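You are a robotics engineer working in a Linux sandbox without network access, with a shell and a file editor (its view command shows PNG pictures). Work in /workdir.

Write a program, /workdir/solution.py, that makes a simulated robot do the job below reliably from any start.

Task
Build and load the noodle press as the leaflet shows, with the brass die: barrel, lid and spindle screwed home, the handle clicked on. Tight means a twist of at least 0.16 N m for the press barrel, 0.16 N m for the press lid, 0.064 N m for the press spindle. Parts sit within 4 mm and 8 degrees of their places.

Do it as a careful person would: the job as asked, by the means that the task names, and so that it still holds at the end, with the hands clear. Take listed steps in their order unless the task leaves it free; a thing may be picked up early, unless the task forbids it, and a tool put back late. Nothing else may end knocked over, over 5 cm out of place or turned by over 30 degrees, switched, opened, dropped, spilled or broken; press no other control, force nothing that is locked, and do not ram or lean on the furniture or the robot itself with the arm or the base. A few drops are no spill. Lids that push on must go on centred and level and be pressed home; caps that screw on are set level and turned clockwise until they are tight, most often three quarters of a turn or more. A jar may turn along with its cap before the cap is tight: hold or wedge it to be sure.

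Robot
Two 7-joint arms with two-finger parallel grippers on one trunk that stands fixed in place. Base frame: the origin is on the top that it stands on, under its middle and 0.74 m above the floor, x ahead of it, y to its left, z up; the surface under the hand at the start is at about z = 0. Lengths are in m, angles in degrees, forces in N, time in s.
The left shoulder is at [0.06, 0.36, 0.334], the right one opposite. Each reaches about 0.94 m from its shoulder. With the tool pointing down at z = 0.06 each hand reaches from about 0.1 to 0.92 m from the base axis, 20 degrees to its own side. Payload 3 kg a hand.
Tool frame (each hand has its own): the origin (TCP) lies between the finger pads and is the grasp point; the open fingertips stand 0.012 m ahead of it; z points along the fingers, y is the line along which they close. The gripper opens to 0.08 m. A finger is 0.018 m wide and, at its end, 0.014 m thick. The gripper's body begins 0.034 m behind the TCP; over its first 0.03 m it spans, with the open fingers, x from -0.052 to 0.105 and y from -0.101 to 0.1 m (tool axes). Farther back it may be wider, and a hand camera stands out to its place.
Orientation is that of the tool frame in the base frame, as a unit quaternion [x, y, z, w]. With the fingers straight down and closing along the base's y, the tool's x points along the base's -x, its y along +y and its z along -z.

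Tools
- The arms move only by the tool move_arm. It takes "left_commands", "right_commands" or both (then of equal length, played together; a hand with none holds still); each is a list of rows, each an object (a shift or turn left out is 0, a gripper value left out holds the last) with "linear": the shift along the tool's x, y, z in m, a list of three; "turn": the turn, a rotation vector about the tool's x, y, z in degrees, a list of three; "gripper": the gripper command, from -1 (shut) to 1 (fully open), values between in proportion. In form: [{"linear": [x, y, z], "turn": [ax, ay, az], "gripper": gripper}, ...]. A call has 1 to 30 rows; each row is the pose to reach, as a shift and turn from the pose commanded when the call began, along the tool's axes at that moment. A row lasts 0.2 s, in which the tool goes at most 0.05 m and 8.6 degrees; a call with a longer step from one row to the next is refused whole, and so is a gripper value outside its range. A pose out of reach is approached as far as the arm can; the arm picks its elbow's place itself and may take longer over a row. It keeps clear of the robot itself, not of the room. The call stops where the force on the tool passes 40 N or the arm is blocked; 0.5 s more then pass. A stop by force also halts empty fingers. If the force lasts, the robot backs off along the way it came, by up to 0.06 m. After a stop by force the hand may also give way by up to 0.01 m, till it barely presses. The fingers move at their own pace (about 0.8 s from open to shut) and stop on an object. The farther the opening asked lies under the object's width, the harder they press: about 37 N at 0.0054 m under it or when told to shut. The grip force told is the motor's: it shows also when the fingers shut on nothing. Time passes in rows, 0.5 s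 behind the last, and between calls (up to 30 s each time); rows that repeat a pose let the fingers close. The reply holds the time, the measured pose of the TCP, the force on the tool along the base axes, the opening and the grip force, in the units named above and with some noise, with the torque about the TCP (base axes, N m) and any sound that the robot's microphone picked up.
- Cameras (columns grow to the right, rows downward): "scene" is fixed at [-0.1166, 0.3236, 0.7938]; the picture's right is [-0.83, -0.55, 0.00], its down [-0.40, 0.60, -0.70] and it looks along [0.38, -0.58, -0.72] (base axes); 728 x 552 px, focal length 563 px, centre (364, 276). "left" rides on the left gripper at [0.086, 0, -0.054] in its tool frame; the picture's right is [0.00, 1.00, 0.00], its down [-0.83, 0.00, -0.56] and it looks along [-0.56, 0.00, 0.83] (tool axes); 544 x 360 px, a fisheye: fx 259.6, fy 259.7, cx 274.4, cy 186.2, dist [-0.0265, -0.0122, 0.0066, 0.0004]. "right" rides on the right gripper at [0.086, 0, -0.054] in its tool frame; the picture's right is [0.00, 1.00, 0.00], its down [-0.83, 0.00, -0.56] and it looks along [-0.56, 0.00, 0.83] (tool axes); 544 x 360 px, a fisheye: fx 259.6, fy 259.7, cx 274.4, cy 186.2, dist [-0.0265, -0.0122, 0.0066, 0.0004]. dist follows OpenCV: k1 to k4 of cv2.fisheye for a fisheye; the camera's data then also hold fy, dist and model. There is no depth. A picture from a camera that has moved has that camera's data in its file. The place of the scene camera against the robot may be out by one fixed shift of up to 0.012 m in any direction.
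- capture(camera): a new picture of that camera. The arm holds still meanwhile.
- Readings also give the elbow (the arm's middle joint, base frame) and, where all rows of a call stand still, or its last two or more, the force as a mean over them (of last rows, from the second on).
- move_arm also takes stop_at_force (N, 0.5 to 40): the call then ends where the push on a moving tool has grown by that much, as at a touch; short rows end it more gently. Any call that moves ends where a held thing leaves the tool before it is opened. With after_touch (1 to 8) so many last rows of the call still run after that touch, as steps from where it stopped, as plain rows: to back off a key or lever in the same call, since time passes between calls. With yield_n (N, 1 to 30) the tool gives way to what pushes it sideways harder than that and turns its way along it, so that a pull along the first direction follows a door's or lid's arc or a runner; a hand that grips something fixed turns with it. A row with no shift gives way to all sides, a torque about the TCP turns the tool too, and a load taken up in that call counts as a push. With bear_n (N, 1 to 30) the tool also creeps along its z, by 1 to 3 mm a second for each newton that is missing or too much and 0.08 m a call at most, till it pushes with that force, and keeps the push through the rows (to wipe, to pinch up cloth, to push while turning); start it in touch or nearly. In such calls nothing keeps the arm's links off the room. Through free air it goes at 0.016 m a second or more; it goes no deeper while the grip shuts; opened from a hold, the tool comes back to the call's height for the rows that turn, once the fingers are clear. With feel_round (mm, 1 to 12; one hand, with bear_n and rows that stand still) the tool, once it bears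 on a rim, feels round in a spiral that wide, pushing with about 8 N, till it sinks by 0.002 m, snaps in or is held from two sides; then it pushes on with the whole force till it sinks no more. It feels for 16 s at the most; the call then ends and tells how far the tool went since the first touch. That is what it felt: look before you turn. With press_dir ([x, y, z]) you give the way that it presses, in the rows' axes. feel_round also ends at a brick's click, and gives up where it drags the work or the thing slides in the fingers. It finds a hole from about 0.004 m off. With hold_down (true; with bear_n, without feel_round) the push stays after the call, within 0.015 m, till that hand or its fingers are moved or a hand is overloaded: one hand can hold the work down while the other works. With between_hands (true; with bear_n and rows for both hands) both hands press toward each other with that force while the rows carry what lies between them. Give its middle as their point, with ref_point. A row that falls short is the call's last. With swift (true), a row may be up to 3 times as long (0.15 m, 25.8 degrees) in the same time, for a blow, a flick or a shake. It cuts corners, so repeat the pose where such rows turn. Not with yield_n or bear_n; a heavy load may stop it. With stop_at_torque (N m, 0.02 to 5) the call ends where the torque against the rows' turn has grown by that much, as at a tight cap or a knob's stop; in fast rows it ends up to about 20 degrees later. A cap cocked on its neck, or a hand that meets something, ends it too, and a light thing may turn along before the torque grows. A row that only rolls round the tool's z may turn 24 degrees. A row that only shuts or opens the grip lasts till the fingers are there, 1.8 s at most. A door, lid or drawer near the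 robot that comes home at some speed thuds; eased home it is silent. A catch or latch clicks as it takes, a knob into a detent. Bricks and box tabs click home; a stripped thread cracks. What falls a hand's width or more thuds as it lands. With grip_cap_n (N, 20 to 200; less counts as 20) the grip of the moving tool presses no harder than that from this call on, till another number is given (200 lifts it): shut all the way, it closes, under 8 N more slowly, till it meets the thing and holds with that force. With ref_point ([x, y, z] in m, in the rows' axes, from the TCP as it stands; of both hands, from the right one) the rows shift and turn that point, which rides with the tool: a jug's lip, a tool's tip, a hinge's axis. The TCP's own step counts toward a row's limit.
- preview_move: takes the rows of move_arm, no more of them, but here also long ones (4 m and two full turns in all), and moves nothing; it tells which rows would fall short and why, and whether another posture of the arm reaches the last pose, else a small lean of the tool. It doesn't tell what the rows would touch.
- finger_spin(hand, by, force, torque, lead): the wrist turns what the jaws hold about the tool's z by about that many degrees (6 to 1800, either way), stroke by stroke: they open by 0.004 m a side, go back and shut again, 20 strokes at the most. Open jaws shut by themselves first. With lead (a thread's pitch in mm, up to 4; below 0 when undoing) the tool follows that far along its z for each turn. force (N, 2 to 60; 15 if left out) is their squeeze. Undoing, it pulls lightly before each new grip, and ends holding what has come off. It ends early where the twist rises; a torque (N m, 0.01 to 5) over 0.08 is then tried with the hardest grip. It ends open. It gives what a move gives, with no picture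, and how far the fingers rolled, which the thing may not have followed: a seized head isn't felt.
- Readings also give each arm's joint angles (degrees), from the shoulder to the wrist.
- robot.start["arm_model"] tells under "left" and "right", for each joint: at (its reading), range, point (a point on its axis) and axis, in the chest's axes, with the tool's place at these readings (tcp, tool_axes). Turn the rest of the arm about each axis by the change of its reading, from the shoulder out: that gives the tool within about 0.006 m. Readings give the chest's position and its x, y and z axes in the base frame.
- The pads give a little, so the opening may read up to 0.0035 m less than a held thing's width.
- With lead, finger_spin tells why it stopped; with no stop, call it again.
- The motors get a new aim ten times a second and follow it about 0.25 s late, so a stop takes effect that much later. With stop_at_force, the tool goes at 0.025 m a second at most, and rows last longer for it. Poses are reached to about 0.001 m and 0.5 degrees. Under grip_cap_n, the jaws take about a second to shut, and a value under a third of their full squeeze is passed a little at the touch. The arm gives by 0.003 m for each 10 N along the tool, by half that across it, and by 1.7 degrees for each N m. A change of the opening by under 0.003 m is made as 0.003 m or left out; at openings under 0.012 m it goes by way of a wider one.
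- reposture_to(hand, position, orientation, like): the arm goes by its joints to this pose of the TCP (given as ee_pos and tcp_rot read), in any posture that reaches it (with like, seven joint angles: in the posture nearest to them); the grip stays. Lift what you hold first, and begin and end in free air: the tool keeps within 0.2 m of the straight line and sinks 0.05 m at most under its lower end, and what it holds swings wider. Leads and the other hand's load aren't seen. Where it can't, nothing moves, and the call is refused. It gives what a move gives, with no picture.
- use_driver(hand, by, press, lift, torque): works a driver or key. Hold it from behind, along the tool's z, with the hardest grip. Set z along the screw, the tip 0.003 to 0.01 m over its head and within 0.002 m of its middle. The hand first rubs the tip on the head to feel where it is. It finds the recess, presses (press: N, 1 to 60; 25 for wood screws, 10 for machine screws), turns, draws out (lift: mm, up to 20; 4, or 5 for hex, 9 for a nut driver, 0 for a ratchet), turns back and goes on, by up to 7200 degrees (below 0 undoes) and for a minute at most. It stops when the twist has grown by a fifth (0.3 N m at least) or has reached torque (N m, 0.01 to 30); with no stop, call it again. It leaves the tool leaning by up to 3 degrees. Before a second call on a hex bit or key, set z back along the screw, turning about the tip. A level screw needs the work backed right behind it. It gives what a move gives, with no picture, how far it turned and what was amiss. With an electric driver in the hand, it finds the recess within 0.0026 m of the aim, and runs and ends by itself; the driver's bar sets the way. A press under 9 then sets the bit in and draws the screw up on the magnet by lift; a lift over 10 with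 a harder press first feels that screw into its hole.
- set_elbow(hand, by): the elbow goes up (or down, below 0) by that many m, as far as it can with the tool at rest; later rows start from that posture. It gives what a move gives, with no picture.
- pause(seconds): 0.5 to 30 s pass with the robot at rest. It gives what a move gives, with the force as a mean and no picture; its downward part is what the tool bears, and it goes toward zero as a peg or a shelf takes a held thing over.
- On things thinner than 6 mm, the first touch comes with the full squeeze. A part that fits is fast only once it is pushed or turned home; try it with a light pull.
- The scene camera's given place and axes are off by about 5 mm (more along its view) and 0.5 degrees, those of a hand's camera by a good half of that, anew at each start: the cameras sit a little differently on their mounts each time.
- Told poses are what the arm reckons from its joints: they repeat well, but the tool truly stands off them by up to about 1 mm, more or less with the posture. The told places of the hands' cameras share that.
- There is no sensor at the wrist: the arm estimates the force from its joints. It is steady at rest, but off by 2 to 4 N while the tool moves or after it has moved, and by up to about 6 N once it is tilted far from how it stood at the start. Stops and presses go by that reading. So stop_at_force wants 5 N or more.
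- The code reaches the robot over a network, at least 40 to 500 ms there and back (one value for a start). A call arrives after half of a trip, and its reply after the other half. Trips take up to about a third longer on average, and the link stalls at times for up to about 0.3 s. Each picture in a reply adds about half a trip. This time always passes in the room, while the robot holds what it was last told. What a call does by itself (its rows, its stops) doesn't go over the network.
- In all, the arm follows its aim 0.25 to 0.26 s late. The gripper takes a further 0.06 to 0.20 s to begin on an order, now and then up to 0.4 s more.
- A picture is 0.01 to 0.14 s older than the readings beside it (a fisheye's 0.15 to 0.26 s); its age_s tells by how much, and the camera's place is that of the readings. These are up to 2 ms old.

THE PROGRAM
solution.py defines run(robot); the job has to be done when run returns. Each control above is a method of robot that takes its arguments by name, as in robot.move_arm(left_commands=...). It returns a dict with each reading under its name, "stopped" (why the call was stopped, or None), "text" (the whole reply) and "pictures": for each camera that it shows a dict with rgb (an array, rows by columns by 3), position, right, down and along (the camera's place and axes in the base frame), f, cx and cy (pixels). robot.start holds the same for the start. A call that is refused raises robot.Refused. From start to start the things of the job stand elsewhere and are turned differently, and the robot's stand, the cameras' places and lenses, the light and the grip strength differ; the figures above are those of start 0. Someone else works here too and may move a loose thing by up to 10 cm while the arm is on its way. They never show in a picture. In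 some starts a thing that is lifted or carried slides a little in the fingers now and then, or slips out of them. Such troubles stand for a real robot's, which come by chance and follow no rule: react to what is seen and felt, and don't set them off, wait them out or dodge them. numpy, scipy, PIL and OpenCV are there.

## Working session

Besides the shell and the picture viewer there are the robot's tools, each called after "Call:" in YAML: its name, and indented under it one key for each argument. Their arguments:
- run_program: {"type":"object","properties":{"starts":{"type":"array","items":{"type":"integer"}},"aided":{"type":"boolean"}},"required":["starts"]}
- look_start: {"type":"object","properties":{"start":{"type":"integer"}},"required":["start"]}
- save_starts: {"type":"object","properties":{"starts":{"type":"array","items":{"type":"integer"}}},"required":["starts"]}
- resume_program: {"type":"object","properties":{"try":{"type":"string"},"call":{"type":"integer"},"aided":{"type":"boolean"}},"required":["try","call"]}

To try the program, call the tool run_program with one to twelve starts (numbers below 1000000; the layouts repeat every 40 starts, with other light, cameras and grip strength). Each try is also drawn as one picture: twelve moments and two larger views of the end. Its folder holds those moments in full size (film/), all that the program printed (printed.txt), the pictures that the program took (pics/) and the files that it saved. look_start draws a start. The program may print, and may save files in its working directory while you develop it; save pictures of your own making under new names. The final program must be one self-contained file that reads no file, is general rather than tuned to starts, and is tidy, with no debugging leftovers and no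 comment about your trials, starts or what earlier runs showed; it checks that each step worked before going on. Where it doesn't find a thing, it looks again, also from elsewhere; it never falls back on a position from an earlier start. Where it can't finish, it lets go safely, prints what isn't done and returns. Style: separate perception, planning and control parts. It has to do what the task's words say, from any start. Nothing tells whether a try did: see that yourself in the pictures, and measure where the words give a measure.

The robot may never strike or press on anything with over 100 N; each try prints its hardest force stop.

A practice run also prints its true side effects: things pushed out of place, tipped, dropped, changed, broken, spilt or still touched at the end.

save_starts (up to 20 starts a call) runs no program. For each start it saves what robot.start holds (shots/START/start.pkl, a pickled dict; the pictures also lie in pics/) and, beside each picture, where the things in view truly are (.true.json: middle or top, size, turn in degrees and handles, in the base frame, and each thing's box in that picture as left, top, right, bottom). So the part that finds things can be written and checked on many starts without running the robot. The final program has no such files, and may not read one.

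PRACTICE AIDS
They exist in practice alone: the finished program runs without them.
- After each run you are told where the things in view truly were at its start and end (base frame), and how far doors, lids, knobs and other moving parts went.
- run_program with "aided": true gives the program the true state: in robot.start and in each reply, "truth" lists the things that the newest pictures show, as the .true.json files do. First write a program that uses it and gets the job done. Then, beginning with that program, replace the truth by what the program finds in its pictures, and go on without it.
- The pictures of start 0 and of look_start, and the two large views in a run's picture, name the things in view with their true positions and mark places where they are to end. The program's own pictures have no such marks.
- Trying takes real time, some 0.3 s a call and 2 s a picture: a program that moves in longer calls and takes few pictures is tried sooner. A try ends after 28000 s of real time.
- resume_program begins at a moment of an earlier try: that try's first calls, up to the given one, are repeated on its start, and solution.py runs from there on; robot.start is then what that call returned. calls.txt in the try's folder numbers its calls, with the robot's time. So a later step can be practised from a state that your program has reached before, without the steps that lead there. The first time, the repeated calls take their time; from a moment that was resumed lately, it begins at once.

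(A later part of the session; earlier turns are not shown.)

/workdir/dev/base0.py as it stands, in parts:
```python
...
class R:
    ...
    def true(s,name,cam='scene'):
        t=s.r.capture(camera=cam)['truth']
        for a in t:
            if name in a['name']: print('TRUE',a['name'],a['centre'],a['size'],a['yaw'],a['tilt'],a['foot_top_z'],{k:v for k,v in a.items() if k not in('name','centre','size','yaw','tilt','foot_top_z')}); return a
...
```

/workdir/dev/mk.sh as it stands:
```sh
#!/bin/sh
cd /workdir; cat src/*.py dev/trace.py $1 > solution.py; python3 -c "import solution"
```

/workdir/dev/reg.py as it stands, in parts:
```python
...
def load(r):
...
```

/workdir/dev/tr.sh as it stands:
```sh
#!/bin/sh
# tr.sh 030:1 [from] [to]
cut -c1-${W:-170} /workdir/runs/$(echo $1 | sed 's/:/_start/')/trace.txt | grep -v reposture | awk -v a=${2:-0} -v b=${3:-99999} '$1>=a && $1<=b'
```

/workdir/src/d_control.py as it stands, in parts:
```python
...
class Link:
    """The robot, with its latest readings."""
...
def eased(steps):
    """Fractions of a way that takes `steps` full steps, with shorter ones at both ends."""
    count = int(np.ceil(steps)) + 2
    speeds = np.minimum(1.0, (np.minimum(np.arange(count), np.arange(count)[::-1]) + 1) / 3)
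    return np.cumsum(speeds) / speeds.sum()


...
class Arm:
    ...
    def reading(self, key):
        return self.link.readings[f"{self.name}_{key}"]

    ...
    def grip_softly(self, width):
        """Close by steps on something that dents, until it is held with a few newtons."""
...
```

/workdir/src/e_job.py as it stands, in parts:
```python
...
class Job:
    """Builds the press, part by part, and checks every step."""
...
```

```bash
cd /workdir; W=190 dev/tr.sh 032:0
```

```text
 117.6    preview left hand would fall short: row 27, 28, 29, 30 (row 27: the arm would meet the robot's body; short by 0.003 m and 89.0 degrees; another posture of the arm reaches the last 
 147.5  press [309.3, -160.0, 0.0] [0.2, 1.5, 4.0] [-2.1, 2.9, -0.5]
 147.5 FIT die
 147.5  plan die left press lean 15->15 open 0.062 cost 2.1 cpu 0.3
 157.5  see 18 die 0.78 True err [-1.6, 0.2, 0.0] tilt 0/0
 170.1 TROUBLE the fingers did not get hold of the die
 170.1 RECOVER die [0.132, 0.054, 0.02]
 179.1 TROUBLE there is no free way for the left arm
 179.1 RECOVER die [0.141, 0.076, 0.26]
 194.3  see 21 die 0.46 True err [-1.6, 0.3, 0.0] tilt 0/0
 194.3  plan die right press lean 35->35 open 0.051 cost 7.0 cpu 0.6
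 216.5  see 22 die 0.63 True err [-1.2, 0.2, 0.0] tilt 0/0
 228.1  gripped 23 0.53/1.00 moved [-1.1, -0.0, 0.8] 0.0 deg err [-1.6, 0.0, 0.0] tilt 0/0 gap 0.0429 
 235.5  slide 24 0.79 [-0.8, 0.0, 0.7] 0.1 deg err [-0.9, 0.8, -0.9] tilt 0/0 (before err [-0.1, 0.2, -0.8] tilt 0/0)
 240.0   feel True to 0.0839 at [310.2, -160.4, 91.5] part z 0.0707 [-1.2, 1.7, -2.3]
 277.7   feel False to 0.0900 at [306.7, -160.2, 93.1]  [-0.3, 1.3, 3.9]
 281.2  on_press 25 0.70/0.94 moved [0.0, -0.0, -0.5] 0.0 deg err [-0.7, 0.0, 0.5] tilt 0/0 gap 0.0559 
 281.2 FIT barrel
 281.2  plan barrel right press lean 15->78 open 0.069 cost 1.8 cpu 0.3
 302.0  see 26 barrel 0.41 True err [-0.9, 0.5, 0.7] tilt 93/93
 315.6  gripped 27 0.37/1.00 moved [-0.6, 0.0, -0.2] 0.0 deg err [0.3, 1.1, 0.7] tilt 93/93 gap 0.0500 
 326.7  slide 28 0.32 [-0.0, 0.0, -0.1] 0.2 deg err [0.6, -0.3, 1.5] tilt 0/0 (before err [0.5, -0.3, 1.5] tilt 0/0)
 332.8   feel True to 0.1221 at [310.2, -159.9, 127.5] part z 0.0694 [0.3, 0.6, -4.9]
 335.9    preview right hand would fall short: row 25, 26, 27, 28, 29, 30 (row 25: joint 2, 7 at its end (1 is at the shoulder); short by 0.005 m and 103.0 degrees; another posture of the ar
 423.9    finger_spin the twist at the wrist rose to the torque asked for  735.0
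 423.9   spin left True [311.0, -159.2, 138.2]
 425.8  on_press 29 0.43/0.32 moved [-0.0, -0.0, -1.5] 0.0 deg err [-0.7, 0.0, 1.5] tilt 0/0 gap 0.0645 
 425.8 FIT dough
 425.8  plan dough left press lean 0->0 open 0.058 cost 1.5 cpu 0.4
 430.8  see 30 dough 0.51 True err [-1.8, 0.2, 0.0] tilt 0/0
 447.3    move_arm stopped in row 1 (left hand): the held thing left the tool; the commanded p  
 449.7    move_arm stopped in row 1 (left hand): the held thing left the tool; the commanded p  
 451.0   soft 0.0316 3.4
 458.1  slide 32 0.23 [-0.1, 0.0, 0.0] 0.1 deg err [0.4, -0.7, -0.2] tilt 0/0 (before err [0.4, -0.7, -0.2] tilt 0/0)
 473.0   feel False to 0.1684 at [309.1, -160.3, 168.2] part z 0.1098 [1.4, -1.0, -0.9]
 476.3  loaded True
 476.3 FIT piston
 476.3  plan piston right press lean 30->30 open 0.062 cost 2.4 cpu 0.5
 497.3  see 34 piston 0.80 True err [0.4, 0.2, 0.0] tilt 0/0
 508.7  gripped 35 0.67/1.00 moved [0.2, 0.0, 0.1] 0.0 deg err [0.2, 0.0, 0.0] tilt 0/0 gap 0.0424 
 518.0  slide 36 0.82 [-0.0, 0.0, -0.1] 0.8 deg err [0.2, -0.2, -0.1] tilt 1/0 (before err [0.1, -0.0, -0.2] tilt 0/0)
 526.0   feel False to 0.1722 at [309.6, -159.8, 171.8] part z 0.1416 [1.4, -0.9, 0.3]
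 529.1  on_press 37 0.69/0.97 moved [0.5, 0.0, -0.9] 0.0 deg err [-0.7, 0.0, 1.1] tilt 0/0 gap 0.0564 
 529.1 FIT lid
 529.1  plan lid right press lean 45->45 open 0.076 cost 3.7 cpu 0.3
 536.7  see 38 lid 0.72 True err [-0.1, -0.7, -0.5] tilt 0/0
 548.5  gripped 39 0.67/1.00 moved [-0.2, 0.0, -0.2] 0.0 deg err [0.1, -0.2, -0.5] tilt 0/0 gap 0.0586 
 560.1  slide 40 0.71 [-0.0, 0.0, 0.1] 0.2 deg err [-0.0, 0.5, -0.5] tilt 0/0 (before err [-0.1, 0.5, -0.4] tilt 0/0)
 565.2   feel True to 0.1683 at [310.0, -159.9, 172.5] part z 0.1492 [1.7, -1.0, 1.4]
 650.1    finger_spin the twist at the wrist rose to the torque asked for  735.0
 650.1   spin left True [310.7, -159.3, 162.7]
 652.0  on_press 41 0.67/0.86 moved [0.0, -0.0, -0.1] 0.0 deg err [-0.7, 0.0, -0.4] tilt 0/0 gap 0.0729 
 652.0 FIT spindle
 652.0  plan spindle left press lean 0->0 open 0.038 cost 1.6 cpu 0.2
 658.0  see 42 spindle 0.40 True err [-1.1, 0.3, 0.0] tilt 0/0 yaw -24/-58.0
 658.0  plan spindle left press lean 0->0 open 0.038 cost 1.6 cpu 0.2
 667.6  see 43 spindle 0.32 True err [-0.4, 0.2, 0.0] tilt 0/0 yaw -28/-58.0
 677.5  gripped 44 0.22/1.00 moved [-1.5, -0.0, -0.0] 0.0 deg err [1.1, -0.3, 0.0] tilt 0/1 yaw -28/-58.0 gap 0.0194 
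 684.5  slide 45 0.33 [-1.2, 0.0, 0.6] 0.6 deg err [0.7, -0.1, -0.3] tilt 1/1 yaw -30/-60.0 (before err [-0.6, 0.6, 0.3] tilt 0/1 yaw -30/-60.0)
 684.5  hanging 45 0.35/1.00 moved [3.0, -0.9, 0.0] 2.2 deg err [-0.4, 0.2, -0.3] tilt 2/1 yaw -30/-60.0 gap 0.0194 (before err [0.7, -0.1, -0.3] tilt 1/1 yaw -30/-60.0)
 689.2   feel True to 0.2557 at [309.9, -159.3, 259.2] part z 0.1791 [1.9, 1.5, 0.1]
 695.8   orbit [309.6, -160.4, 177.1] [-0.9, -0.3, 4.9]
 697.9   feel True to 0.2632 at [311.5, -159.4, 257.2] part z 0.1771 [-0.9, -3.1, 0.3]
 782.0    finger_spin the twist at the wrist rose to the torque asked for  910.0
 782.0   spin left True [310.8, -159.3, 247.6]
 784.0  on_press 46 0.51/0.90 moved [0.0, 0.0, -0.9] 2.8 deg err [-0.7, 0.0, 0.9] tilt 0/0 yaw -27/-60.0 gap 0.0311 
 784.0 FIT handle
 784.0  plan handle right press lean 0->0 open 0.044 cost 1.5 cpu 0.1
 803.3  see 47 handle 0.71 True err [-0.5, -0.4, -0.5] tilt 0/0 yaw 172/172.0
 816.7  gripped 48 0.43/1.00 moved [-0.4, 0.0, 0.0] 0.0 deg err [-0.1, -0.8, -0.5] tilt 0/1 yaw 172/172.0 gap 0.0251 
 825.9  slide 49 0.53 [0.2, 0.0, -0.0] 0.7 deg err [0.0, -0.5, -0.1] tilt 1/1 yaw -90/-90.0 (before err [0.0, -0.2, -0.1] tilt 1/1 yaw -90/-90.0)
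 835.0   feel True to 0.2658 at [309.9, -159.5, 269.9] part z 0.2541 [1.8, 0.3, 0.5]
 857.1    move_arm stopped in row 16 (right hand): the force on the tool changed by as much as snap 
 857.1   feel True to 0.2500 at [310.0, -159.7, 268.9]  [1.2, -0.5, 0.5]
 860.4   feel True to 0.2749 at [309.9, -160.0, 269.0]  [2.5, -0.3, -0.6]
 865.7  on_press 50 0.69/0.92 moved [0.0, 0.0, -0.4] 0.4 deg err [-0.7, 0.0, 0.9] tilt 0/0 yaw 90/-90.0 gap 0.0421 
 878.1 END
```

```bash
cd /workdir && for s in 7 9 19; do echo == $s; W=150 dev/tr.sh 032:$s | awk '/FIT dough/,/FIT lid/'; done; for s in 1 3; do echo == 030 $s; W=150 dev/tr.sh 030:$s | awk '/FIT dough/,/FIT lid/'; done
```

```text
== 7
 427.3 FIT dough
 427.3  plan dough right press lean 0->0 open 0.058 cost 1.7 cpu 0.4
 448.8  see 29 dough 0.57 True err [-0.2, -0.0, 0.0] tilt 0/0
 465.5    move_arm stopped in row 1 (right hand): the held thing left the tool; the commanded   
 469.8    move_arm stopped in row 1 (right hand): the held thing left the tool; the commanded   
 474.0    move_arm stopped in row 1 (right hand): the held thing left the tool; the commanded   
 475.3   soft 0.0329 2.3
 482.4  slide 31 0.19 [-0.4, 0.0, 0.2] 0.0 deg err [-1.4, 3.2, -0.0] tilt 0/0 (before err [-1.3, 2.8, 0.2] tilt 0/0)
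 499.0   feel False to 0.1673 at [308.4, 140.9, 167.4] part z 0.1101 [0.5, -0.7, -0.8]
 502.6  loaded True
 502.6 FIT piston
 502.6  plan piston right press lean 0->0 open 0.062 cost 1.5 cpu 0.4
 507.8  see 33 piston 0.74 True err [-0.5, 0.3, 0.0] tilt 0/0
 520.9  gripped 34 0.61/1.00 moved [-0.6, 0.0, 0.0] 0.0 deg err [-0.7, 0.9, 0.0] tilt 0/0 gap 0.0427 
 528.3  slide 35 0.63 [0.5, 0.0, -0.3] 0.7 deg err [0.3, 0.0, -0.2] tilt 1/0 (before err [0.1, 0.7, -0.5] tilt 0/0)
 534.8   feel False to 0.1687 at [309.9, 140.5, 168.6] part z 0.1419 [0.1, -0.7, 0.1]
 537.9  on_press 36 0.68/0.91 moved [0.0, 0.0, 1.0] 0.0 deg err [-0.8, 0.6, -1.0] tilt 0/0 gap 0.0557 
 537.9 FIT lid
== 9
 359.1 FIT dough
 359.1  plan dough left press lean 15->15 open 0.058 cost 1.9 cpu 0.4
 359.1    preview left hand would fall short: row 27, 28, 29, 30 (row 27: joint 2, 7 at its end (1 is at the shoulder); short by 0.005 m and 122.0 deg
 369.0  see 27 dough 0.57 True err [0.6, -1.1, 0.0] tilt 0/0
 384.2   soft 0.0347 2.7
 391.7  slide 29 0.32 [-0.6, 0.0, 0.4] 0.2 deg err [-1.3, -2.0, -0.6] tilt 0/0 (before err [-1.1, -1.4, -0.1] tilt 0/0)
 404.3   feel False to 0.1697 at [310.2, 139.6, 170.3] part z 0.1106 [0.1, 0.7, -2.3]
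 407.3  loaded True
 407.3 FIT piston
 407.3  plan piston right press lean 30->30 open 0.062 cost 3.0 cpu 0.5
 426.2  see 31 piston 0.81 True err [1.2, 0.8, 0.0] tilt 0/0
 439.0  gripped 32 0.67/1.00 moved [0.2, 0.0, 0.1] 0.0 deg err [0.2, 0.5, 0.0] tilt 0/0 gap 0.0425 
 445.7  slide 33 0.80 [-0.3, 0.0, 0.1] 1.0 deg err [-0.0, 0.1, 0.3] tilt 1/0 (before err [-0.1, 0.2, 0.5] tilt 0/0)
 452.9   feel False to 0.1718 at [310.3, 139.7, 172.5] part z 0.1427 [0.4, 3.1, 1.0]
 455.7  on_press 34 0.66/0.96 moved [0.5, 0.0, -0.9] 0.0 deg err [0.6, -0.7, 1.1] tilt 0/0 gap 0.0554 
 455.7 FIT lid
== 19
 482.8 FIT dough
 482.8  plan dough left press lean 30->30 open 0.058 cost 2.3 cpu 0.4
 504.6  see 40 dough 0.39 True err [1.6, -0.6, 0.0] tilt 0/0
 526.2   soft 0.0358 2.3
 534.0  slide 42 0.24 [0.2, 0.0, -0.2] 0.0 deg err [-0.2, -0.6, 0.1] tilt 0/0 (before err [-0.2, -0.7, -0.2] tilt 0/0)
 549.2   feel False to 0.1715 at [260.8, 190.3, 171.9] part z 0.1104 [0.6, 0.1, -1.6]
 552.6  loaded True
 552.6 FIT piston
 552.6  plan piston right press lean 0->0 open 0.062 cost 1.6 cpu 0.4
 572.8  see 44 piston 0.82 True err [0.7, -0.4, 0.0] tilt 0/0
 586.9  gripped 45 0.49/1.00 moved [-0.6, 0.0, -0.0] 0.0 deg err [0.3, 1.0, 0.0] tilt 0/0 gap 0.0426 
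 594.7  slide 46 0.63 [0.4, 0.0, -0.3] 0.2 deg err [-0.8, -0.3, 0.3] tilt 0/0 (before err [-1.0, 0.1, 0.0] tilt 0/0)
 603.1   feel False to 0.1687 at [260.1, 190.1, 169.0] part z 0.1423 [-2.0, 0.6, 1.1]
 606.4  on_press 47 0.72/0.89 moved [-0.0, 0.0, 0.2] 0.0 deg err [0.9, -0.4, -0.2] tilt 0/0 gap 0.0557 
 606.4 FIT lid
== 030 1
 296.5 FIT dough
 296.5  plan dough left press lean 15->15 open 0.058 cost 1.8 cpu 0.4
 314.1  see 26 dough 0.34 True err [-0.6, -0.4, 0.0] tilt 0/0
 328.8    move_arm stopped in row 1 (left hand): the held thing left the tool; the commanded p  
 333.5   soft 0.0338 2.7
 340.3  slide 28 0.21 [0.9, 0.0, -0.5] 0.1 deg err [0.3, 1.3, 0.5] tilt 0/0 (before err [0.2, 0.6, -0.2] tilt 0/0)
 354.6   feel False to 0.1694 at [309.6, 138.5, 170.1] part z 0.1100 [-0.1, -0.3, -0.5]
 357.6  loaded True
 357.6 FIT piston
 357.6  plan piston right press lean 0->0 open 0.062 cost 1.5 cpu 0.4
 377.0  see 30 piston 0.79 True err [-0.0, 0.5, 0.0] tilt 0/0
 390.8  gripped 31 0.63/1.00 moved [0.1, 0.0, -0.0] 0.0 deg err [0.4, 0.1, 0.0] tilt 0/0 gap 0.0429 
 397.6  slide 32 0.73 [0.3, 0.0, -0.2] 0.3 deg err [-0.2, -0.3, 0.1] tilt 0/0 (before err [-0.3, 0.0, -0.1] tilt 1/0)
 405.0   feel False to 0.1680 at [309.6, 139.7, 168.1] part z 0.1421 [-1.7, 2.5, -2.0]
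 408.1  on_press 33 0.66/0.90 moved [0.0, -0.0, -0.2] 0.0 deg err [-0.4, -0.3, 0.2] tilt 0/0 gap 0.0559 
 408.1 FIT lid
== 030 3
 402.3 FIT dough
 402.3  plan dough right press lean 0->0 open 0.058 cost 1.5 cpu 0.4
 425.8  see 32 dough 0.50 True err [-0.8, -0.4, 0.0] tilt 0/0
 450.0   soft 0.036 2.4
 458.0  slide 34 0.42 [0.3, 0.0, -0.2] 0.2 deg err [0.1, -0.8, 0.9] tilt 0/0 (before err [0.1, -0.4, 0.7] tilt 0/0)
 476.2   feel False to 0.1677 at [309.2, -60.1, 167.1] part z 0.1094 [0.1, 0.6, 1.0]
 480.0  loaded True
 480.0 FIT piston
 480.0  plan piston left press lean 0->0 open 0.062 cost 1.5 cpu 0.5
 504.8  see 36 piston 0.62 True err [-1.8, -0.1, 0.0] tilt 0/0
 521.8  gripped 37 0.33/1.00 moved [-0.4, 0.0, 0.0] 0.0 deg err [-0.8, -0.5, 0.0] tilt 0/0 gap 0.0422 
 529.9  slide 38 0.64 [0.2, 0.0, -0.2] 0.5 deg err [-0.0, 0.2, -0.5] tilt 0/0 (before err [-0.1, -0.1, -0.7] tilt 0/0)
 538.8   feel False to 0.1692 at [309.4, -59.5, 169.8] part z 0.1426 [1.9, -2.7, 1.0]
 542.5  on_press 39 0.70/0.90 moved [-0.0, -0.0, 0.2] 0.0 deg err [-1.8, 0.6, -0.2] tilt 0/0 gap 0.0561 
 542.5 FIT lid
```

```bash
cd /workdir && ls runs/032_start0; awk '$0 ~ /./' runs/032_start0/calls.txt | sed -n '1,3p'; grep -nE ' 4[345][0-9]\.[0-9]' runs/032_start0/calls.txt | cut -c1-260 | head -40; grep -nE ' 4[67][0-9]\.[0-9]' runs/032_start7/calls.txt | cut -c1-260 | head -40
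```

```text
calls.txt
film
film.png
log.pkl
pics
printed.txt
solution.py
trace.txt
1 0.9 s move_arm
2 2.4 s move_arm
3 3.4 s move_arm
183:183 430.8 s move_arm
184:184 431.0 s capture
185:185 431.7 s preview_move
186:186 432.9 s move_arm
187:187 434.4 s move_arm
188:188 437.4 s move_arm
189:189 439.0 s move_arm
190:190 440.3 s move_arm
191:191 441.6 s pause
192:192 443.0 s move_arm
193:193 444.3 s pause
194:194 445.6 s move_arm
195:195 447.3 s move_arm
196:196 448.6 s pause
197:197 449.7 s move_arm
198:198 451.0 s pause
199:199 451.2 s capture
200:200 453.4 s move_arm
201:201 453.7 s preview_move
202:202 458.1 s move_arm
203:203 458.4 s capture
179:179 460.1 s move_arm
180:180 461.4 s pause
181:181 462.8 s move_arm
182:182 464.1 s pause
183:183 465.5 s move_arm
184:184 466.8 s pause
185:185 468.3 s move_arm
186:186 469.8 s move_arm
187:187 471.1 s pause
188:188 472.6 s move_arm
189:189 474.0 s move_arm
190:190 475.3 s pause
191:191 475.5 s capture
192:192 477.7 s move_arm
193:193 478.0 s preview_move
```

```bash
cd /workdir && cat > dev/x_probe.py <<'EOF'

def run(robot):
    job=Job(robot); _J['job']=job
    arm=job.arms[0]
    print('start',arm.gap,arm.reading('finger_force'))
    oc=Link.call
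    def c(self,tool,**kw):
        r=oc(self,tool,**kw)
        print(tool,[ (x.get('gripper',0)+1)*40 for x in kw.get('left_commands',[])],'t',r['time_s'],'gap',r['left_finger_gap'],'F',r['left_finger_force'],r['left_force'],r['stopped'],r.get('heard'))
        return r
    Link.call=c
    arm.grip_softly(0.040)
    print(job.link.readings['text'])
EOF
dev/mk.sh dev/x_probe.py
```

```text
(no output)
```

Call:
resume_program:
  try: "032_start0"
  call: 189
  aided: true

```text
start 0: the program ran to its end; ended at 453 s after 11 calls; force stops 0; side effects: np dough is still touched; picture: runs/033_start0/film.png
truly, at the start (base frame, m): brass vermicelli die middle [0.134, 0.054, 0.007], turned -128.0 degrees; rice dough roll middle [0.38, 0.066, 0.034], turned 111.0 degrees; press piston middle [0.14, -0.108, 0.012], turned 167.0 degrees; press barrel middle [0.367, -0.062, 0.027], turned 86.0 degrees; press lid middle [0.225, -0.331, 0.019], turned 156.0 degrees; press spindle middle [0.353, -0.299, 0.056], turned -58.0 degrees; press handle middle [0.439, -0.402, 0.012], turned 172.0 degrees; leaflet middle [0.583, -0.124, 0.133], turned -91.0 degrees; dough saucer middle [0.38, 0.066, 0.007], turned 111.0 degrees; spindle block middle [0.353, -0.299, 0.015], turned 122.0 degrees
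truly, at the end (base frame, m): rice dough roll middle [0.379, 0.066, 0.034], turned 111.0 degrees; press piston middle [0.14, -0.108, 0.012], turned 167.0 degrees; press barrel middle [0.31, -0.16, 0.108], turned 30.0 degrees; press lid middle [0.225, -0.331, 0.019], turned 156.0 degrees; press spindle middle [0.353, -0.299, 0.056], turned -58.0 degrees; press handle middle [0.439, -0.402, 0.012], turned 172.0 degrees; dough saucer middle [0.38, 0.066, 0.007], turned 111.0 degrees; steel ribbon die middle [0.26, 0.08, 0.007], turned -90.0 degrees; leaflet middle [0.583, -0.124, 0.133], turned -91.0 degrees; inner cap middle [0.39, 0.335, 0.007], turned -90.0 degrees; gas knob middle [0.475, 0.33, 0.014], turned -135.0 degrees; brass inner crown middle [0.39, 0.415, 0.01], turned -90.0 degrees; gas knob middle [0.475, 0.405, 0.014], turned -55.0 degrees; spindle block middle [0.353, -0.299, 0.015], turned 122.0 degrees; ring cap middle [0.275, 0.45, 0.005], turned -90.0 degrees
start 0.0575 0.1
move_arm [42.0] t 440.3 gap 0.0416 F 0.3 [0.5, -1.0, -0.3] None None
pause [] t 441.6 gap 0.0416 F 0.6 [0.3, -1.0, -0.3] None None
move_arm [44.88333333333333] t 443.0 gap 0.0448 F 0.0 [0.1, -1.0, -0.4] None None
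move_arm [38.88333333333333] t 444.2 gap 0.0389 F 0.8 [0.4, -1.1, -0.3] None None
pause [] t 445.4 gap 0.0389 F 0.7 [0.3, -1.1, -0.3] None None
move_arm [42.26666666666666] t 446.9 gap 0.0418 F 0.1 [0.0, -1.2, -0.4] None None
move_arm [36.26666666666666] t 448.1 gap 0.0362 F 1.9 [0.5, -1.1, 0.0] None None
pause [] t 449.4 gap 0.0362 F 2.0 [0.5, -1.3, 0.0] None None
move_arm [40.64999999999999] t 450.7 gap 0.0402 F 0.1 [0.1, -1.1, -0.5] None None
move_arm [34.65] t 452.1 gap 0.0351 F 3.0 [-0.1, -1.2, -0.1] None None
pause [] t 453.4 gap 0.0351 F 3.0 [0.2, -1.2, -0.1] None None
time_s: 453.4
left_ee_pos: [0.3789, 0.0661, 0.0621]
left_tcp_rot: [0.708, 0.706, -0.001, 0.001]
left_force: [0.2, -1.2, -0.1]
left_mean force: [0.16, -1.2, -0.05]
left_moment: [-0.01, -0.16, 0.12]
left_finger_gap: 0.0351
left_finger_force: 3.0
left_joint angles: [7.7, 18.4, 29.4, 147.8, -29.6, 18.2, -26.1]
left_elbow: [0.2209, 0.2973, 0.611]
right_ee_pos: [-0.0494, -0.927, 0.3586]
right_tcp_rot: [0.301, 0.953, -0.015, 0.023]
right_force: [0.9, -0.4, -0.2]
right_mean force: [1.07, -0.29, -0.26]
right_moment: [0.21, 0.05, -0.03]
right_finger_gap: 0.0629
right_finger_force: 0.0
right_joint angles: [0.0, -29.9, -90.1, 110.0, -29.8, 69.9, -45.3]
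right_elbow: [-0.0982, -0.442, 0.6081]
chest position: [0.0001, 0.0001, 0.334]
chest axes: [[1.0, 0.0, 0.0], [0.0, 1.0, 0.0], [0.0, 0.0, 1.0]]
```

```bash
cd /workdir && cat > dev/x_probe.py <<'EOF'

def run(robot):
    job=Job(robot); _J['job']=job
    arm=job.arms[0]
    def go(mm):
        r=robot.move_arm(left_commands=[{'gripper':mm/40-1}]); p=robot.pause(seconds=0.5)
        print(mm,'t',r['time_s'],'gap',r['left_finger_gap'],'F',r['left_finger_force'],'| gap',p['left_finger_gap'],'F',p['left_finger_force'],r['stopped'],r.get('heard'))
    for mm in (42,38.55,42,36.0,41,35,41,34,41,33,41,32,41,35,41,31,41,30,41,35): go(mm)
EOF
dev/mk.sh dev/x_probe.py
```

```text
(no output)
```

Call:
resume_program:
  try: "032_start0"
  call: 189
  aided: true

```text
start 0: the program ran to its end; ended at 489 s after 40 calls; force stops 0; side effects: np dough broken; np dough is still touched; picture: runs/034_start0/film.png
truly, at the start (base frame, m): brass vermicelli die middle [0.134, 0.054, 0.007], turned -128.0 degrees; rice dough roll middle [0.38, 0.066, 0.034], turned 111.0 degrees; press piston middle [0.14, -0.108, 0.012], turned 167.0 degrees; press barrel middle [0.367, -0.062, 0.027], turned 86.0 degrees; press lid middle [0.225, -0.331, 0.019], turned 156.0 degrees; press spindle middle [0.353, -0.299, 0.056], turned -58.0 degrees; press handle middle [0.439, -0.402, 0.012], turned 172.0 degrees; leaflet middle [0.583, -0.124, 0.133], turned -91.0 degrees; dough saucer middle [0.38, 0.066, 0.007], turned 111.0 degrees; spindle block middle [0.353, -0.299, 0.015], turned 122.0 degrees
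truly, at the end (base frame, m): rice dough roll middle [0.38, 0.067, 0.034], turned 105.0 degrees; press piston middle [0.14, -0.108, 0.012], turned 167.0 degrees; press barrel middle [0.31, -0.16, 0.108], turned 30.0 degrees; press lid middle [0.225, -0.331, 0.019], turned 156.0 degrees; press spindle middle [0.353, -0.299, 0.056], turned -58.0 degrees; press handle middle [0.439, -0.402, 0.012], turned 172.0 degrees; dough saucer middle [0.38, 0.066, 0.007], turned 111.0 degrees; steel ribbon die middle [0.26, 0.08, 0.007], turned -90.0 degrees; leaflet middle [0.583, -0.124, 0.133], turned -91.0 degrees; spindle block middle [0.353, -0.299, 0.015], turned 122.0 degrees
42 t 440.3 gap 0.0416 F 0.3 | gap 0.0416 F 0.6 None None
38.55 t 443.0 gap 0.037 F 1.5 | gap 0.037 F 1.6 None None
42 t 445.4 gap 0.0418 F 0.0 | gap 0.0418 F 0.1 None None
36.0 t 447.9 gap 0.0343 F 3.8 | gap 0.0356 F 3.6 stopped in row 1 (left hand): the held thing left the tool; the commanded pose is now the measured one None
41 t 450.3 gap 0.041 F 0.0 | gap 0.041 F 0.1 None None
35 t 452.8 gap 0.0329 F 5.3 | gap 0.0346 F 2.1 stopped in row 1 (left hand): the held thing left the tool; the commanded pose is now the measured one None
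41 t 455.2 gap 0.0408 F 0.0 | gap 0.0408 F 0.1 None None
34 t 457.9 gap 0.0292 F 2.3 | gap 0.034 F 0.9 stopped in row 1 (left hand): the held thing left the tool; the commanded pose is now the measured one None
41 t 460.3 gap 0.041 F 0.1 | gap 0.041 F 0.0 None None
33 t 462.7 gap 0.027 F 14.0 | gap 0.0332 F 0.7 stopped in row 1 (left hand): the held thing left the tool; the commanded pose is now the measured one None
41 t 465.1 gap 0.041 F 0.0 | gap 0.041 F 0.1 None None
32 t 467.7 gap 0.0313 F 2.3 | gap 0.0313 F 2.1 stopped in row 1 (left hand): the held thing left the tool; the commanded pose is now the measured one None
41 t 470.1 gap 0.0413 F 0.1 | gap 0.0413 F 0.1 None None
35 t 472.6 gap 0.0351 F 0.1 | gap 0.0351 F 0.1 None None
41 t 474.9 gap 0.0413 F 0.2 | gap 0.0413 F 0.1 None None
31 t 477.7 gap 0.0305 F 2.8 | gap 0.0305 F 3.2 stopped in row 1 (left hand): the held thing left the tool; the commanded pose is now the measured one None
41 t 480.2 gap 0.0413 F 0.0 | gap 0.0413 F 0.0 None None
30 t 482.6 gap 0.0284 F 6.0 | gap 0.0284 F 5.9 stopped in row 1 (left hand): the held thing left the tool; the commanded pose is now the measured one None
41 t 485.0 gap 0.0413 F 0.1 | gap 0.0413 F 0.1 None None
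35 t 487.4 gap 0.0354 F 0.2 | gap 0.0354 F 0.2 None None
```

```bash
cd /workdir && cat > dev/x_probe.py <<'EOF'

def run(robot):
    job=Job(robot); _J['job']=job
    def go(rows,show=True,**k):
        r=robot.move_arm(left_commands=[{'gripper':mm/40-1} for mm in rows],**k)
        if show: print('%.1f/%.1f%s'%(r['left_finger_gap']*1000,r['left_finger_force'],'!' if r['stopped'] else ''),end='  ')
    for name,wide,rows in (('58>38',58,[38]),('46>38',46,[38]),('42>38',42,[38]),('ramp',50,[47,44,41,38,38]),('58>36.5',58,[36.5]),('46>36.5',46,[36.5]),('ramp',48.5,[45.5,42.5,39.5,36.5,36.5])):
        print('\n',name,end=': ')
        for i in range(9):
            go([wide],False); go(rows)
EOF
dev/mk.sh dev/x_probe.py
```

```text
(no output)
```

Call:
resume_program:
  try: "032_start0"
  call: 189
  aided: true

```text
start 0: the program ran to its end; ended at 609 s after 126 calls; force stops 0; side effects: np dough is still touched; picture: runs/035_start0/film.png
truly, at the start (base frame, m): brass vermicelli die middle [0.134, 0.054, 0.007], turned -128.0 degrees; rice dough roll middle [0.38, 0.066, 0.034], turned 111.0 degrees; press piston middle [0.14, -0.108, 0.012], turned 167.0 degrees; press barrel middle [0.367, -0.062, 0.027], turned 86.0 degrees; press lid middle [0.225, -0.331, 0.019], turned 156.0 degrees; press spindle middle [0.353, -0.299, 0.056], turned -58.0 degrees; press handle middle [0.439, -0.402, 0.012], turned 172.0 degrees; leaflet middle [0.583, -0.124, 0.133], turned -91.0 degrees; dough saucer middle [0.38, 0.066, 0.007], turned 111.0 degrees; spindle block middle [0.353, -0.299, 0.015], turned 122.0 degrees
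truly, at the end (base frame, m): rice dough roll middle [0.382, 0.067, 0.034], turned 112.0 degrees; press piston middle [0.14, -0.108, 0.012], turned 167.0 degrees; press barrel middle [0.31, -0.16, 0.108], turned 30.0 degrees; press lid middle [0.225, -0.331, 0.019], turned 156.0 degrees; press spindle middle [0.353, -0.299, 0.056], turned -58.0 degrees; press handle middle [0.439, -0.402, 0.012], turned 172.0 degrees; dough saucer middle [0.379, 0.066, 0.007], turned 111.0 degrees; steel ribbon die middle [0.26, 0.08, 0.007], turned -90.0 degrees; leaflet middle [0.583, -0.124, 0.133], turned -91.0 degrees; spindle block middle [0.353, -0.299, 0.015], turned 122.0 degrees

 58>38: 37.8/0.3  36.7/2.0  37.8/0.5!  38.1/1.1  36.5/2.0  37.8/1.4!  38.1/1.4  37.0/2.3  37.8/0.8!  
 46>38: 37.0/1.6  38.1/1.2  36.7/1.5  38.1/1.2  37.0/1.8!  38.1/1.1  36.7/2.5  37.8/1.2!  38.1/0.9  
 42>38: 36.7/2.3!  38.1/0.5!  36.7/1.9!  37.8/1.2  38.1/0.8  36.7/2.2  37.8/1.2!  37.0/2.0!  38.1/0.5  
 ramp: 36.7/1.9!  37.8/0.9!  36.7/1.8!  37.8/1.3!  36.7/2.0  37.8/0.6!  36.7/2.0!  38.1/1.0  36.7/1.6  
 58>36.5: 36.5/3.2  36.7/1.8  30.2/11.9!  36.2/0.4!  36.5/1.3!  35.1/2.2!  35.1/1.3  36.5/1.0  36.5/1.1  
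 46>36.5: 35.4/1.1!  36.7/1.0  35.4/1.9!  36.5/0.5!  36.7/1.1  35.1/2.6  35.4/2.6  36.5/0.8!  35.1/1.3!  
 ramp: 35.1/1.8!  35.1/2.3  36.2/1.0!  36.5/0.7  36.5/0.2!  35.1/1.8  36.2/0.5!  36.5/1.2  35.1/1.5
```

```bash
cd /workdir && cat > dev/x_probe.py <<'EOF'

def run(robot):
    job=Job(robot); _J['job']=job
    def go(rows,show=True,**k):
        r=robot.move_arm(left_commands=[{'gripper':mm/40-1} for mm in rows],**k)
        if show:
            p=robot.pause(seconds=0.5)
            print('%.1f%s>%.1f/%.1f'%(r['left_finger_gap']*1000,'!' if r['stopped'] else '',p['left_finger_gap']*1000,p['left_finger_force']),end='  ')
    for name,wide,rows,n in (('58>38',58,[38],25),('41>37.5',41,[37.5],25),('58>37.5',58,[37.5],25),('40.5>37',40.5,[37],25),('40>36.5',40,[36.5],25),('39.5>36',39.5,[36],15)):
        print('\n',name,end=': ')
        for i in range(n):
            go([wide],False); go(rows)
EOF
dev/mk.sh dev/x_probe.py
```

```text
(no output)
```

Call:
resume_program:
  try: "032_start0"
  call: 189
  aided: true

```text
start 0: the program ran to its end; ended at 969 s after 420 calls; force stops 0; side effects: np dough is still touched; picture: runs/036_start0/film.png
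truly, at the start (base frame, m): brass vermicelli die middle [0.134, 0.054, 0.007], turned -128.0 degrees; rice dough roll middle [0.38, 0.066, 0.034], turned 111.0 degrees; press piston middle [0.14, -0.108, 0.012], turned 167.0 degrees; press barrel middle [0.367, -0.062, 0.027], turned 86.0 degrees; press lid middle [0.225, -0.331, 0.019], turned 156.0 degrees; press spindle middle [0.353, -0.299, 0.056], turned -58.0 degrees; press handle middle [0.439, -0.402, 0.012], turned 172.0 degrees; leaflet middle [0.583, -0.124, 0.133], turned -91.0 degrees; dough saucer middle [0.38, 0.066, 0.007], turned 111.0 degrees; spindle block middle [0.353, -0.299, 0.015], turned 122.0 degrees
truly, at the end (base frame, m): rice dough roll middle [0.382, 0.066, 0.034], turned 111.0 degrees; press piston middle [0.14, -0.108, 0.012], turned 167.0 degrees; press barrel middle [0.31, -0.16, 0.108], turned 30.0 degrees; press lid middle [0.225, -0.331, 0.019], turned 156.0 degrees; press spindle middle [0.353, -0.299, 0.056], turned -58.0 degrees; press handle middle [0.439, -0.402, 0.012], turned 172.0 degrees; dough saucer middle [0.378, 0.066, 0.007], turned 111.0 degrees; steel ribbon die middle [0.26, 0.08, 0.007], turned -90.0 degrees; leaflet middle [0.583, -0.124, 0.133], turned -91.0 degrees; spindle block middle [0.353, -0.299, 0.015], turned 122.0 degrees

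 58>38: 37.8>37.8/1.0  36.7>36.7/1.2  38.1>37.8/1.0  37.0!>36.7/0.8  38.1>38.1/0.8  36.5>36.5/1.9  36.7>36.7/1.3  38.1>37.8/0.8  36.7!>36.5/2.1  37.0>37.0/1.2  36.7>36.5/1.5  37.8!>37.8/0.9  38.1>38.1/0.5  36.7>36.7/2.0  38.1>37.8/1.1  36.7!>36.5/1.6  37.8!>37.8/1.1  38.1!>38.1/0.5  37.0!>36.7/0.7  38.1>38.1/0.7  36.7!>36.7/1.5  37.8!>37.8/0.8  38.1>38.1/1.1  36.7>36.7/2.0  38.1>38.1/1.5  
 41>37.5: 36.5>36.5/1.9  36.7!>36.5/2.1  36.5!>36.5/1.9  37.0!>37.0/1.9  36.7>36.5/2.1  37.0!>37.0/1.8  30.8!>37.3/0.2  37.5>37.5/0.4  37.5>37.8/0.2  35.9>35.9/1.2  35.9>35.9/1.4  35.9>35.9/1.2  35.6>38.6/0.0  35.9>35.9/0.9  36.2>35.9/1.3  35.9>35.9/1.3  36.2>35.9/1.5  35.9>35.9/1.6  35.9>35.9/1.8  35.9>35.9/1.5  35.9>35.9/1.9  35.9>35.9/1.2  35.9>35.9/1.2  35.6>38.6/0.0  35.9>35.9/1.5  
 58>37.5: 35.9>35.9/1.7  35.9>35.9/1.1  35.9>38.6/0.1  35.9>35.9/1.7  35.9>35.6/1.5  35.9>38.6/0.2  35.9>35.6/1.7  35.9>35.9/1.9  35.9>35.9/2.0  35.9>35.9/1.5  36.2>35.9/1.5  35.9>38.6/0.1  35.9>38.6/0.0  35.6>38.6/0.1  35.9>35.9/1.4  35.9>35.9/1.3  35.9>35.9/1.6  35.9>38.6/0.2  35.9>35.9/1.3  36.2>35.9/1.4  35.9>35.9/1.2  35.9>35.9/1.5  36.2>35.9/1.7  36.2>35.9/1.5  35.9>38.6/0.0  
 40.5>37: 38.6>38.6/0.0  38.6>38.6/0.1  38.6>38.6/0.0  38.6>38.6/0.0  38.6>38.6/0.0  38.6>38.6/0.0  38.6>38.6/0.0  38.6>38.6/0.0  38.6>38.6/0.1  38.6>38.6/0.1  38.6>38.6/0.1  38.6>38.6/0.1  38.6>38.6/0.0  38.6>38.6/0.0  38.6>38.6/0.1  38.6>38.6/0.1  38.6>38.6/0.0  38.6>38.6/0.1  38.6>38.6/0.0  38.6>38.6/0.2  38.6>38.6/0.0  38.6>38.6/0.1  38.6>38.6/0.1  38.6>38.6/0.1  38.6>38.6/0.1  
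 40>36.5: 36.2!>36.2/1.2  36.5!>36.5/1.1  35.4>35.4/1.7  36.5!>36.5/0.9  35.4>35.1/1.9  36.5!>36.5/0.6  35.4!>35.4/1.5  35.4!>35.1/1.3  36.5!>36.5/0.8  30.8!>35.1/21.5  34.8>34.8/1.6  34.6>37.8/0.0  34.8>34.8/1.6  34.8>37.8/0.0  34.8>37.8/0.0  34.8>34.8/1.0  34.8>34.8/1.5  34.6>37.5/0.1  35.1>37.8/0.1  34.8>34.8/1.1  34.8>37.8/0.1  34.8>37.8/0.1  34.8>37.5/0.1  34.8>37.8/0.0  34.6>37.8/0.0  
 39.5>36: 35.9!>35.9/0.7  36.2>36.2/0.9  34.6>34.6/1.5  35.9!>35.6/1.7  35.9!>35.9/0.8  34.6>34.6/1.9  35.9!>35.6/0.6  35.9>35.9/0.9  34.8!>34.6/1.8  35.9!>35.9/1.1  35.9>35.9/1.1  34.6>34.6/1.5  35.9!>35.9/0.9  35.9!>35.9/0.1  34.3>34.3/1.9
```

```bash
cd /workdir && cat > dev/x_probe.py <<'EOF'

def run(robot):
    job=Job(robot); _J['job']=job; arm=job.arms[0]
    def g(mm): return robot.move_arm(left_commands=[{'gripper':mm/40-1}])
    def z():
        r=robot.capture(camera='left'); t=[t for t in r['truth'] if 'dough roll' in t['name']]
        return (np.round((np.array(t[0]['centre'])-r['left_ee_pos'])*1000,1).tolist(),t[0]['tilt']) if t else None
    def s(r): return '%.1f/%.1f%s'%(r['left_finger_gap']*1000,r['left_finger_force'],'!' if r['stopped'] else '')
    for i in range(16):
        g(58); a=g(38); b=robot.pause(seconds=0.5); out=[s(a),s(b)]
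        if i%2: out.append('set '+s(g(b['left_finger_gap']*1000)))
        z0=z()
        for way in ([0,0,-1],[1,0,0],[-1,0,0]):
            out.append(s(robot.move_arm(left_commands=[{'linear':(np.array(way)*0.12*t).tolist()} for t in eased(3)])))
        out.append(s(robot.pause(seconds=3))); z1=z()
        robot.move_arm(left_commands=[{'linear':[0,0,0.12*t]} for t in eased(6)],stop_at_force=8)
        print(*out,z0,z1)
EOF
dev/mk.sh dev/x_probe.py; python3 - <<'EOF'
import json,glob
S=set()
for f in glob.glob('/workdir/shots/*/pics/*.true.json'):
    d=json.load(open(f)); d=d if isinstance(d,list) else d.get('things',d)
    for t in d:
        if 'dough roll' in t['name']: S.add(json.dumps({k:v for k,v in t.items() if k=='size'}))
print(S)
EOF
```

```text
{'{"size": [0.041, 0.041, 0.06]}'}
```

Call:
resume_program:
  try: "032_start0"
  call: 189
  aided: true

```text
start 0: the program crashed; ended at 443 s after 4 calls; force stops 0; side effects: np dough is still touched; picture: runs/037_start0/film.png
truly, at the start (base frame, m): brass vermicelli die middle [0.134, 0.054, 0.007], turned -128.0 degrees; rice dough roll middle [0.38, 0.066, 0.034], turned 111.0 degrees; press piston middle [0.14, -0.108, 0.012], turned 167.0 degrees; press barrel middle [0.367, -0.062, 0.027], turned 86.0 degrees; press lid middle [0.225, -0.331, 0.019], turned 156.0 degrees; press spindle middle [0.353, -0.299, 0.056], turned -58.0 degrees; press handle middle [0.439, -0.402, 0.012], turned 172.0 degrees; leaflet middle [0.583, -0.124, 0.133], turned -91.0 degrees; dough saucer middle [0.38, 0.066, 0.007], turned 111.0 degrees; spindle block middle [0.353, -0.299, 0.015], turned 122.0 degrees
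truly, at the end (base frame, m): rice dough roll middle [0.379, 0.066, 0.034], turned 111.0 degrees; press piston middle [0.14, -0.108, 0.012], turned 167.0 degrees; press barrel middle [0.31, -0.16, 0.108], turned 30.0 degrees; press lid middle [0.225, -0.331, 0.019], turned 156.0 degrees; press spindle middle [0.353, -0.299, 0.056], turned -58.0 degrees; press handle middle [0.439, -0.402, 0.012], turned 172.0 degrees; dough saucer middle [0.38, 0.066, 0.007], turned 111.0 degrees; steel ribbon die middle [0.26, 0.08, 0.007], turned -90.0 degrees; leaflet middle [0.583, -0.124, 0.133], turned -91.0 degrees; spindle block middle [0.353, -0.299, 0.015], turned 122.0 degrees
Traceback (most recent call last):
  File "solution.py", line 2018, in run
    z0=z()
  File "solution.py", line 2013, in z
    return (np.round((np.array(t[0]['centre'])-r['left_ee_pos'])*1000,1).tolist(),t[0]['tilt']) if t else None
                                               ~^^^^^^^^^^^^^^^
KeyError: 'left_ee_pos'
```

```bash
cd /workdir && python3 - <<'EOF'
s=open('dev/x_probe.py').read()
s=s.replace("r=robot.capture(camera='left'); t=","p=robot.pause(seconds=0.5); r=robot.capture(camera='left'); t=").replace("r['left_ee_pos']","p['left_ee_pos']")
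open('dev/x_probe.py','w').write(s)
EOF
dev/mk.sh dev/x_probe.py
```

```text
(no output)
```

Call:
resume_program:
  try: "032_start0"
  call: 189
  aided: true

```text
start 0: the program ran to its end; ended at 800 s after 200 calls; force stops 0; side effects: none; picture: runs/038_start0/film.png
truly, at the start (base frame, m): brass vermicelli die middle [0.134, 0.054, 0.007], turned -128.0 degrees; rice dough roll middle [0.38, 0.066, 0.034], turned 111.0 degrees; press piston middle [0.14, -0.108, 0.012], turned 167.0 degrees; press barrel middle [0.367, -0.062, 0.027], turned 86.0 degrees; press lid middle [0.225, -0.331, 0.019], turned 156.0 degrees; press spindle middle [0.353, -0.299, 0.056], turned -58.0 degrees; press handle middle [0.439, -0.402, 0.012], turned 172.0 degrees; leaflet middle [0.583, -0.124, 0.133], turned -91.0 degrees; dough saucer middle [0.38, 0.066, 0.007], turned 111.0 degrees; spindle block middle [0.353, -0.299, 0.015], turned 122.0 degrees
truly, at the end (base frame, m): rice dough roll middle [0.377, 0.064, 0.034], turned 112.0 degrees; press piston middle [0.14, -0.108, 0.012], turned 167.0 degrees; press barrel middle [0.31, -0.16, 0.108], turned 30.0 degrees; press lid middle [0.225, -0.331, 0.019], turned 156.0 degrees; press spindle middle [0.353, -0.299, 0.056], turned -58.0 degrees; press handle middle [0.439, -0.402, 0.012], turned 172.0 degrees; dough saucer middle [0.38, 0.066, 0.007], turned 111.0 degrees; steel ribbon die middle [0.26, 0.08, 0.007], turned -90.0 degrees; leaflet middle [0.583, -0.124, 0.133], turned -91.0 degrees; spindle block middle [0.353, -0.299, 0.015], turned 122.0 degrees
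37.8/0.3 37.8/1.0 37.8/0.9 37.8/0.3 37.8/0.7 37.8/0.1 ([0.2, -0.1, -28.1], 0) ([-0.4, -1.1, -30.8], 3)
36.7/1.6 36.7/1.9 set 36.7/2.0 36.7/1.0 36.7/1.2 36.7/1.2 36.7/1.1 ([-0.2, -0.9, -27.9], 0) ([-0.6, -1.1, -27.6], 0)
37.8/0.9! 37.8/0.7 37.8/1.3 37.8/1.2 37.8/1.2 37.8/0.5 ([-0.5, -1.3, -27.7], 0) ([0.2, -1.7, -28.7], 1)
36.7/1.7! 36.5/1.3 set 36.5/2.0 36.5/1.5 36.5/1.1 36.5/2.0 36.5/1.9 ([-0.7, -1.5, -27.1], 0) ([-0.6, -0.8, -27.1], 0)
31.1/9.6! 38.3/0.5 38.3/0.1 38.3/0.1 38.3/0.0 38.3/0.1 ([-0.4, -0.7, -27.2], 0) ([-2.5, -3.3, -147.6], 0)
38.3/0.1 38.3/0.4 set 38.3/0.2 38.3/0.0 38.3/0.1 38.3/0.0 38.3/0.0 ([-2.0, -2.6, -41.4], 0) ([-2.4, -3.0, -161.5], 0)
38.3/0.1 38.3/0.0 38.3/0.1 38.3/0.3 38.3/0.2 38.3/0.0 ([-2.2, -2.6, -41.2], 0) ([-1.9, -3.3, -161.5], 0)
38.3/0.1 38.3/0.0 set 38.3/0.1 38.3/0.0 38.3/0.1 38.3/0.1 38.3/0.0 ([-2.3, -3.1, -41.4], 0) ([-2.6, -2.6, -161.7], 0)
38.3/0.0 38.3/0.0 38.3/0.0 38.3/0.1 38.3/0.0 38.3/0.0 ([-2.5, -3.2, -41.5], 0) ([-1.8, -3.2, -161.1], 0)
38.3/0.0 38.3/0.1 set 38.3/0.1 38.3/0.1 38.3/0.0 38.3/0.1 38.3/0.1 ([-2.4, -3.1, -41.6], 0) ([-2.5, -2.7, -161.1], 0)
38.3/0.3 38.3/0.6 38.3/0.0 38.3/0.1 38.3/0.1 38.3/0.1 ([-1.3, -3.0, -41.0], 0) ([-1.3, -3.1, -161.5], 0)
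38.3/0.2 38.3/0.1 set 38.3/0.1 38.3/0.1 38.3/0.1 38.3/0.0 38.3/0.0 ([-1.5, -3.2, -41.2], 0) ([-1.5, -3.3, -160.9], 0)
38.6/0.1 38.6/0.1 38.3/0.1 38.3/0.0 38.3/0.1 38.3/0.0 ([-1.3, -3.1, -41.4], 0) ([-1.3, -3.6, -161.8], 0)
38.3/0.1 38.3/0.1 set 38.3/0.1 38.3/0.1 38.3/0.2 38.3/0.1 38.3/0.1 ([-1.1, -2.8, -41.6], 0) ([-1.3, -3.4, -161.3], 0)
38.3/0.0 38.3/0.2 38.3/0.1 38.3/0.1 38.3/0.0 38.3/0.0 ([-1.0, -3.1, -41.1], 0) ([-1.1, -3.0, -161.3], 0)
38.6/0.2 38.6/0.5 set 38.6/0.0 38.6/0.0 38.6/0.1 38.6/0.0 38.6/0.1 ([-1.4, -3.2, -41.3], 0) ([-1.4, -2.8, -161.5], 0)
```

```bash
cd /workdir && cat > dev/x_probe.py <<'EOF'

def run(robot):
    job=Job(robot); _J['job']=job; arm=job.arms[0]
    def g(mm): return robot.move_arm(left_commands=[{'gripper':mm/40-1}])
    def s(r): return '%.1f/%.1f%s'%(r['left_finger_gap']*1000,r['left_finger_force'],'!' if r['stopped'] else '')
    for i in range(40):
        out=[]
        for ask in np.arange(39.2,36,-0.25):
            g(46); a=g(ask); out.append('%.2f:%s'%(ask,s(a)))
            if a['left_finger_gap']*1000<ask-1: break
        out+=['set',s(g(a['left_finger_gap']*1000)),s(robot.pause(seconds=5))]
        print(*out)
EOF
dev/mk.sh dev/x_probe.py
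```

```text
(no output)
```

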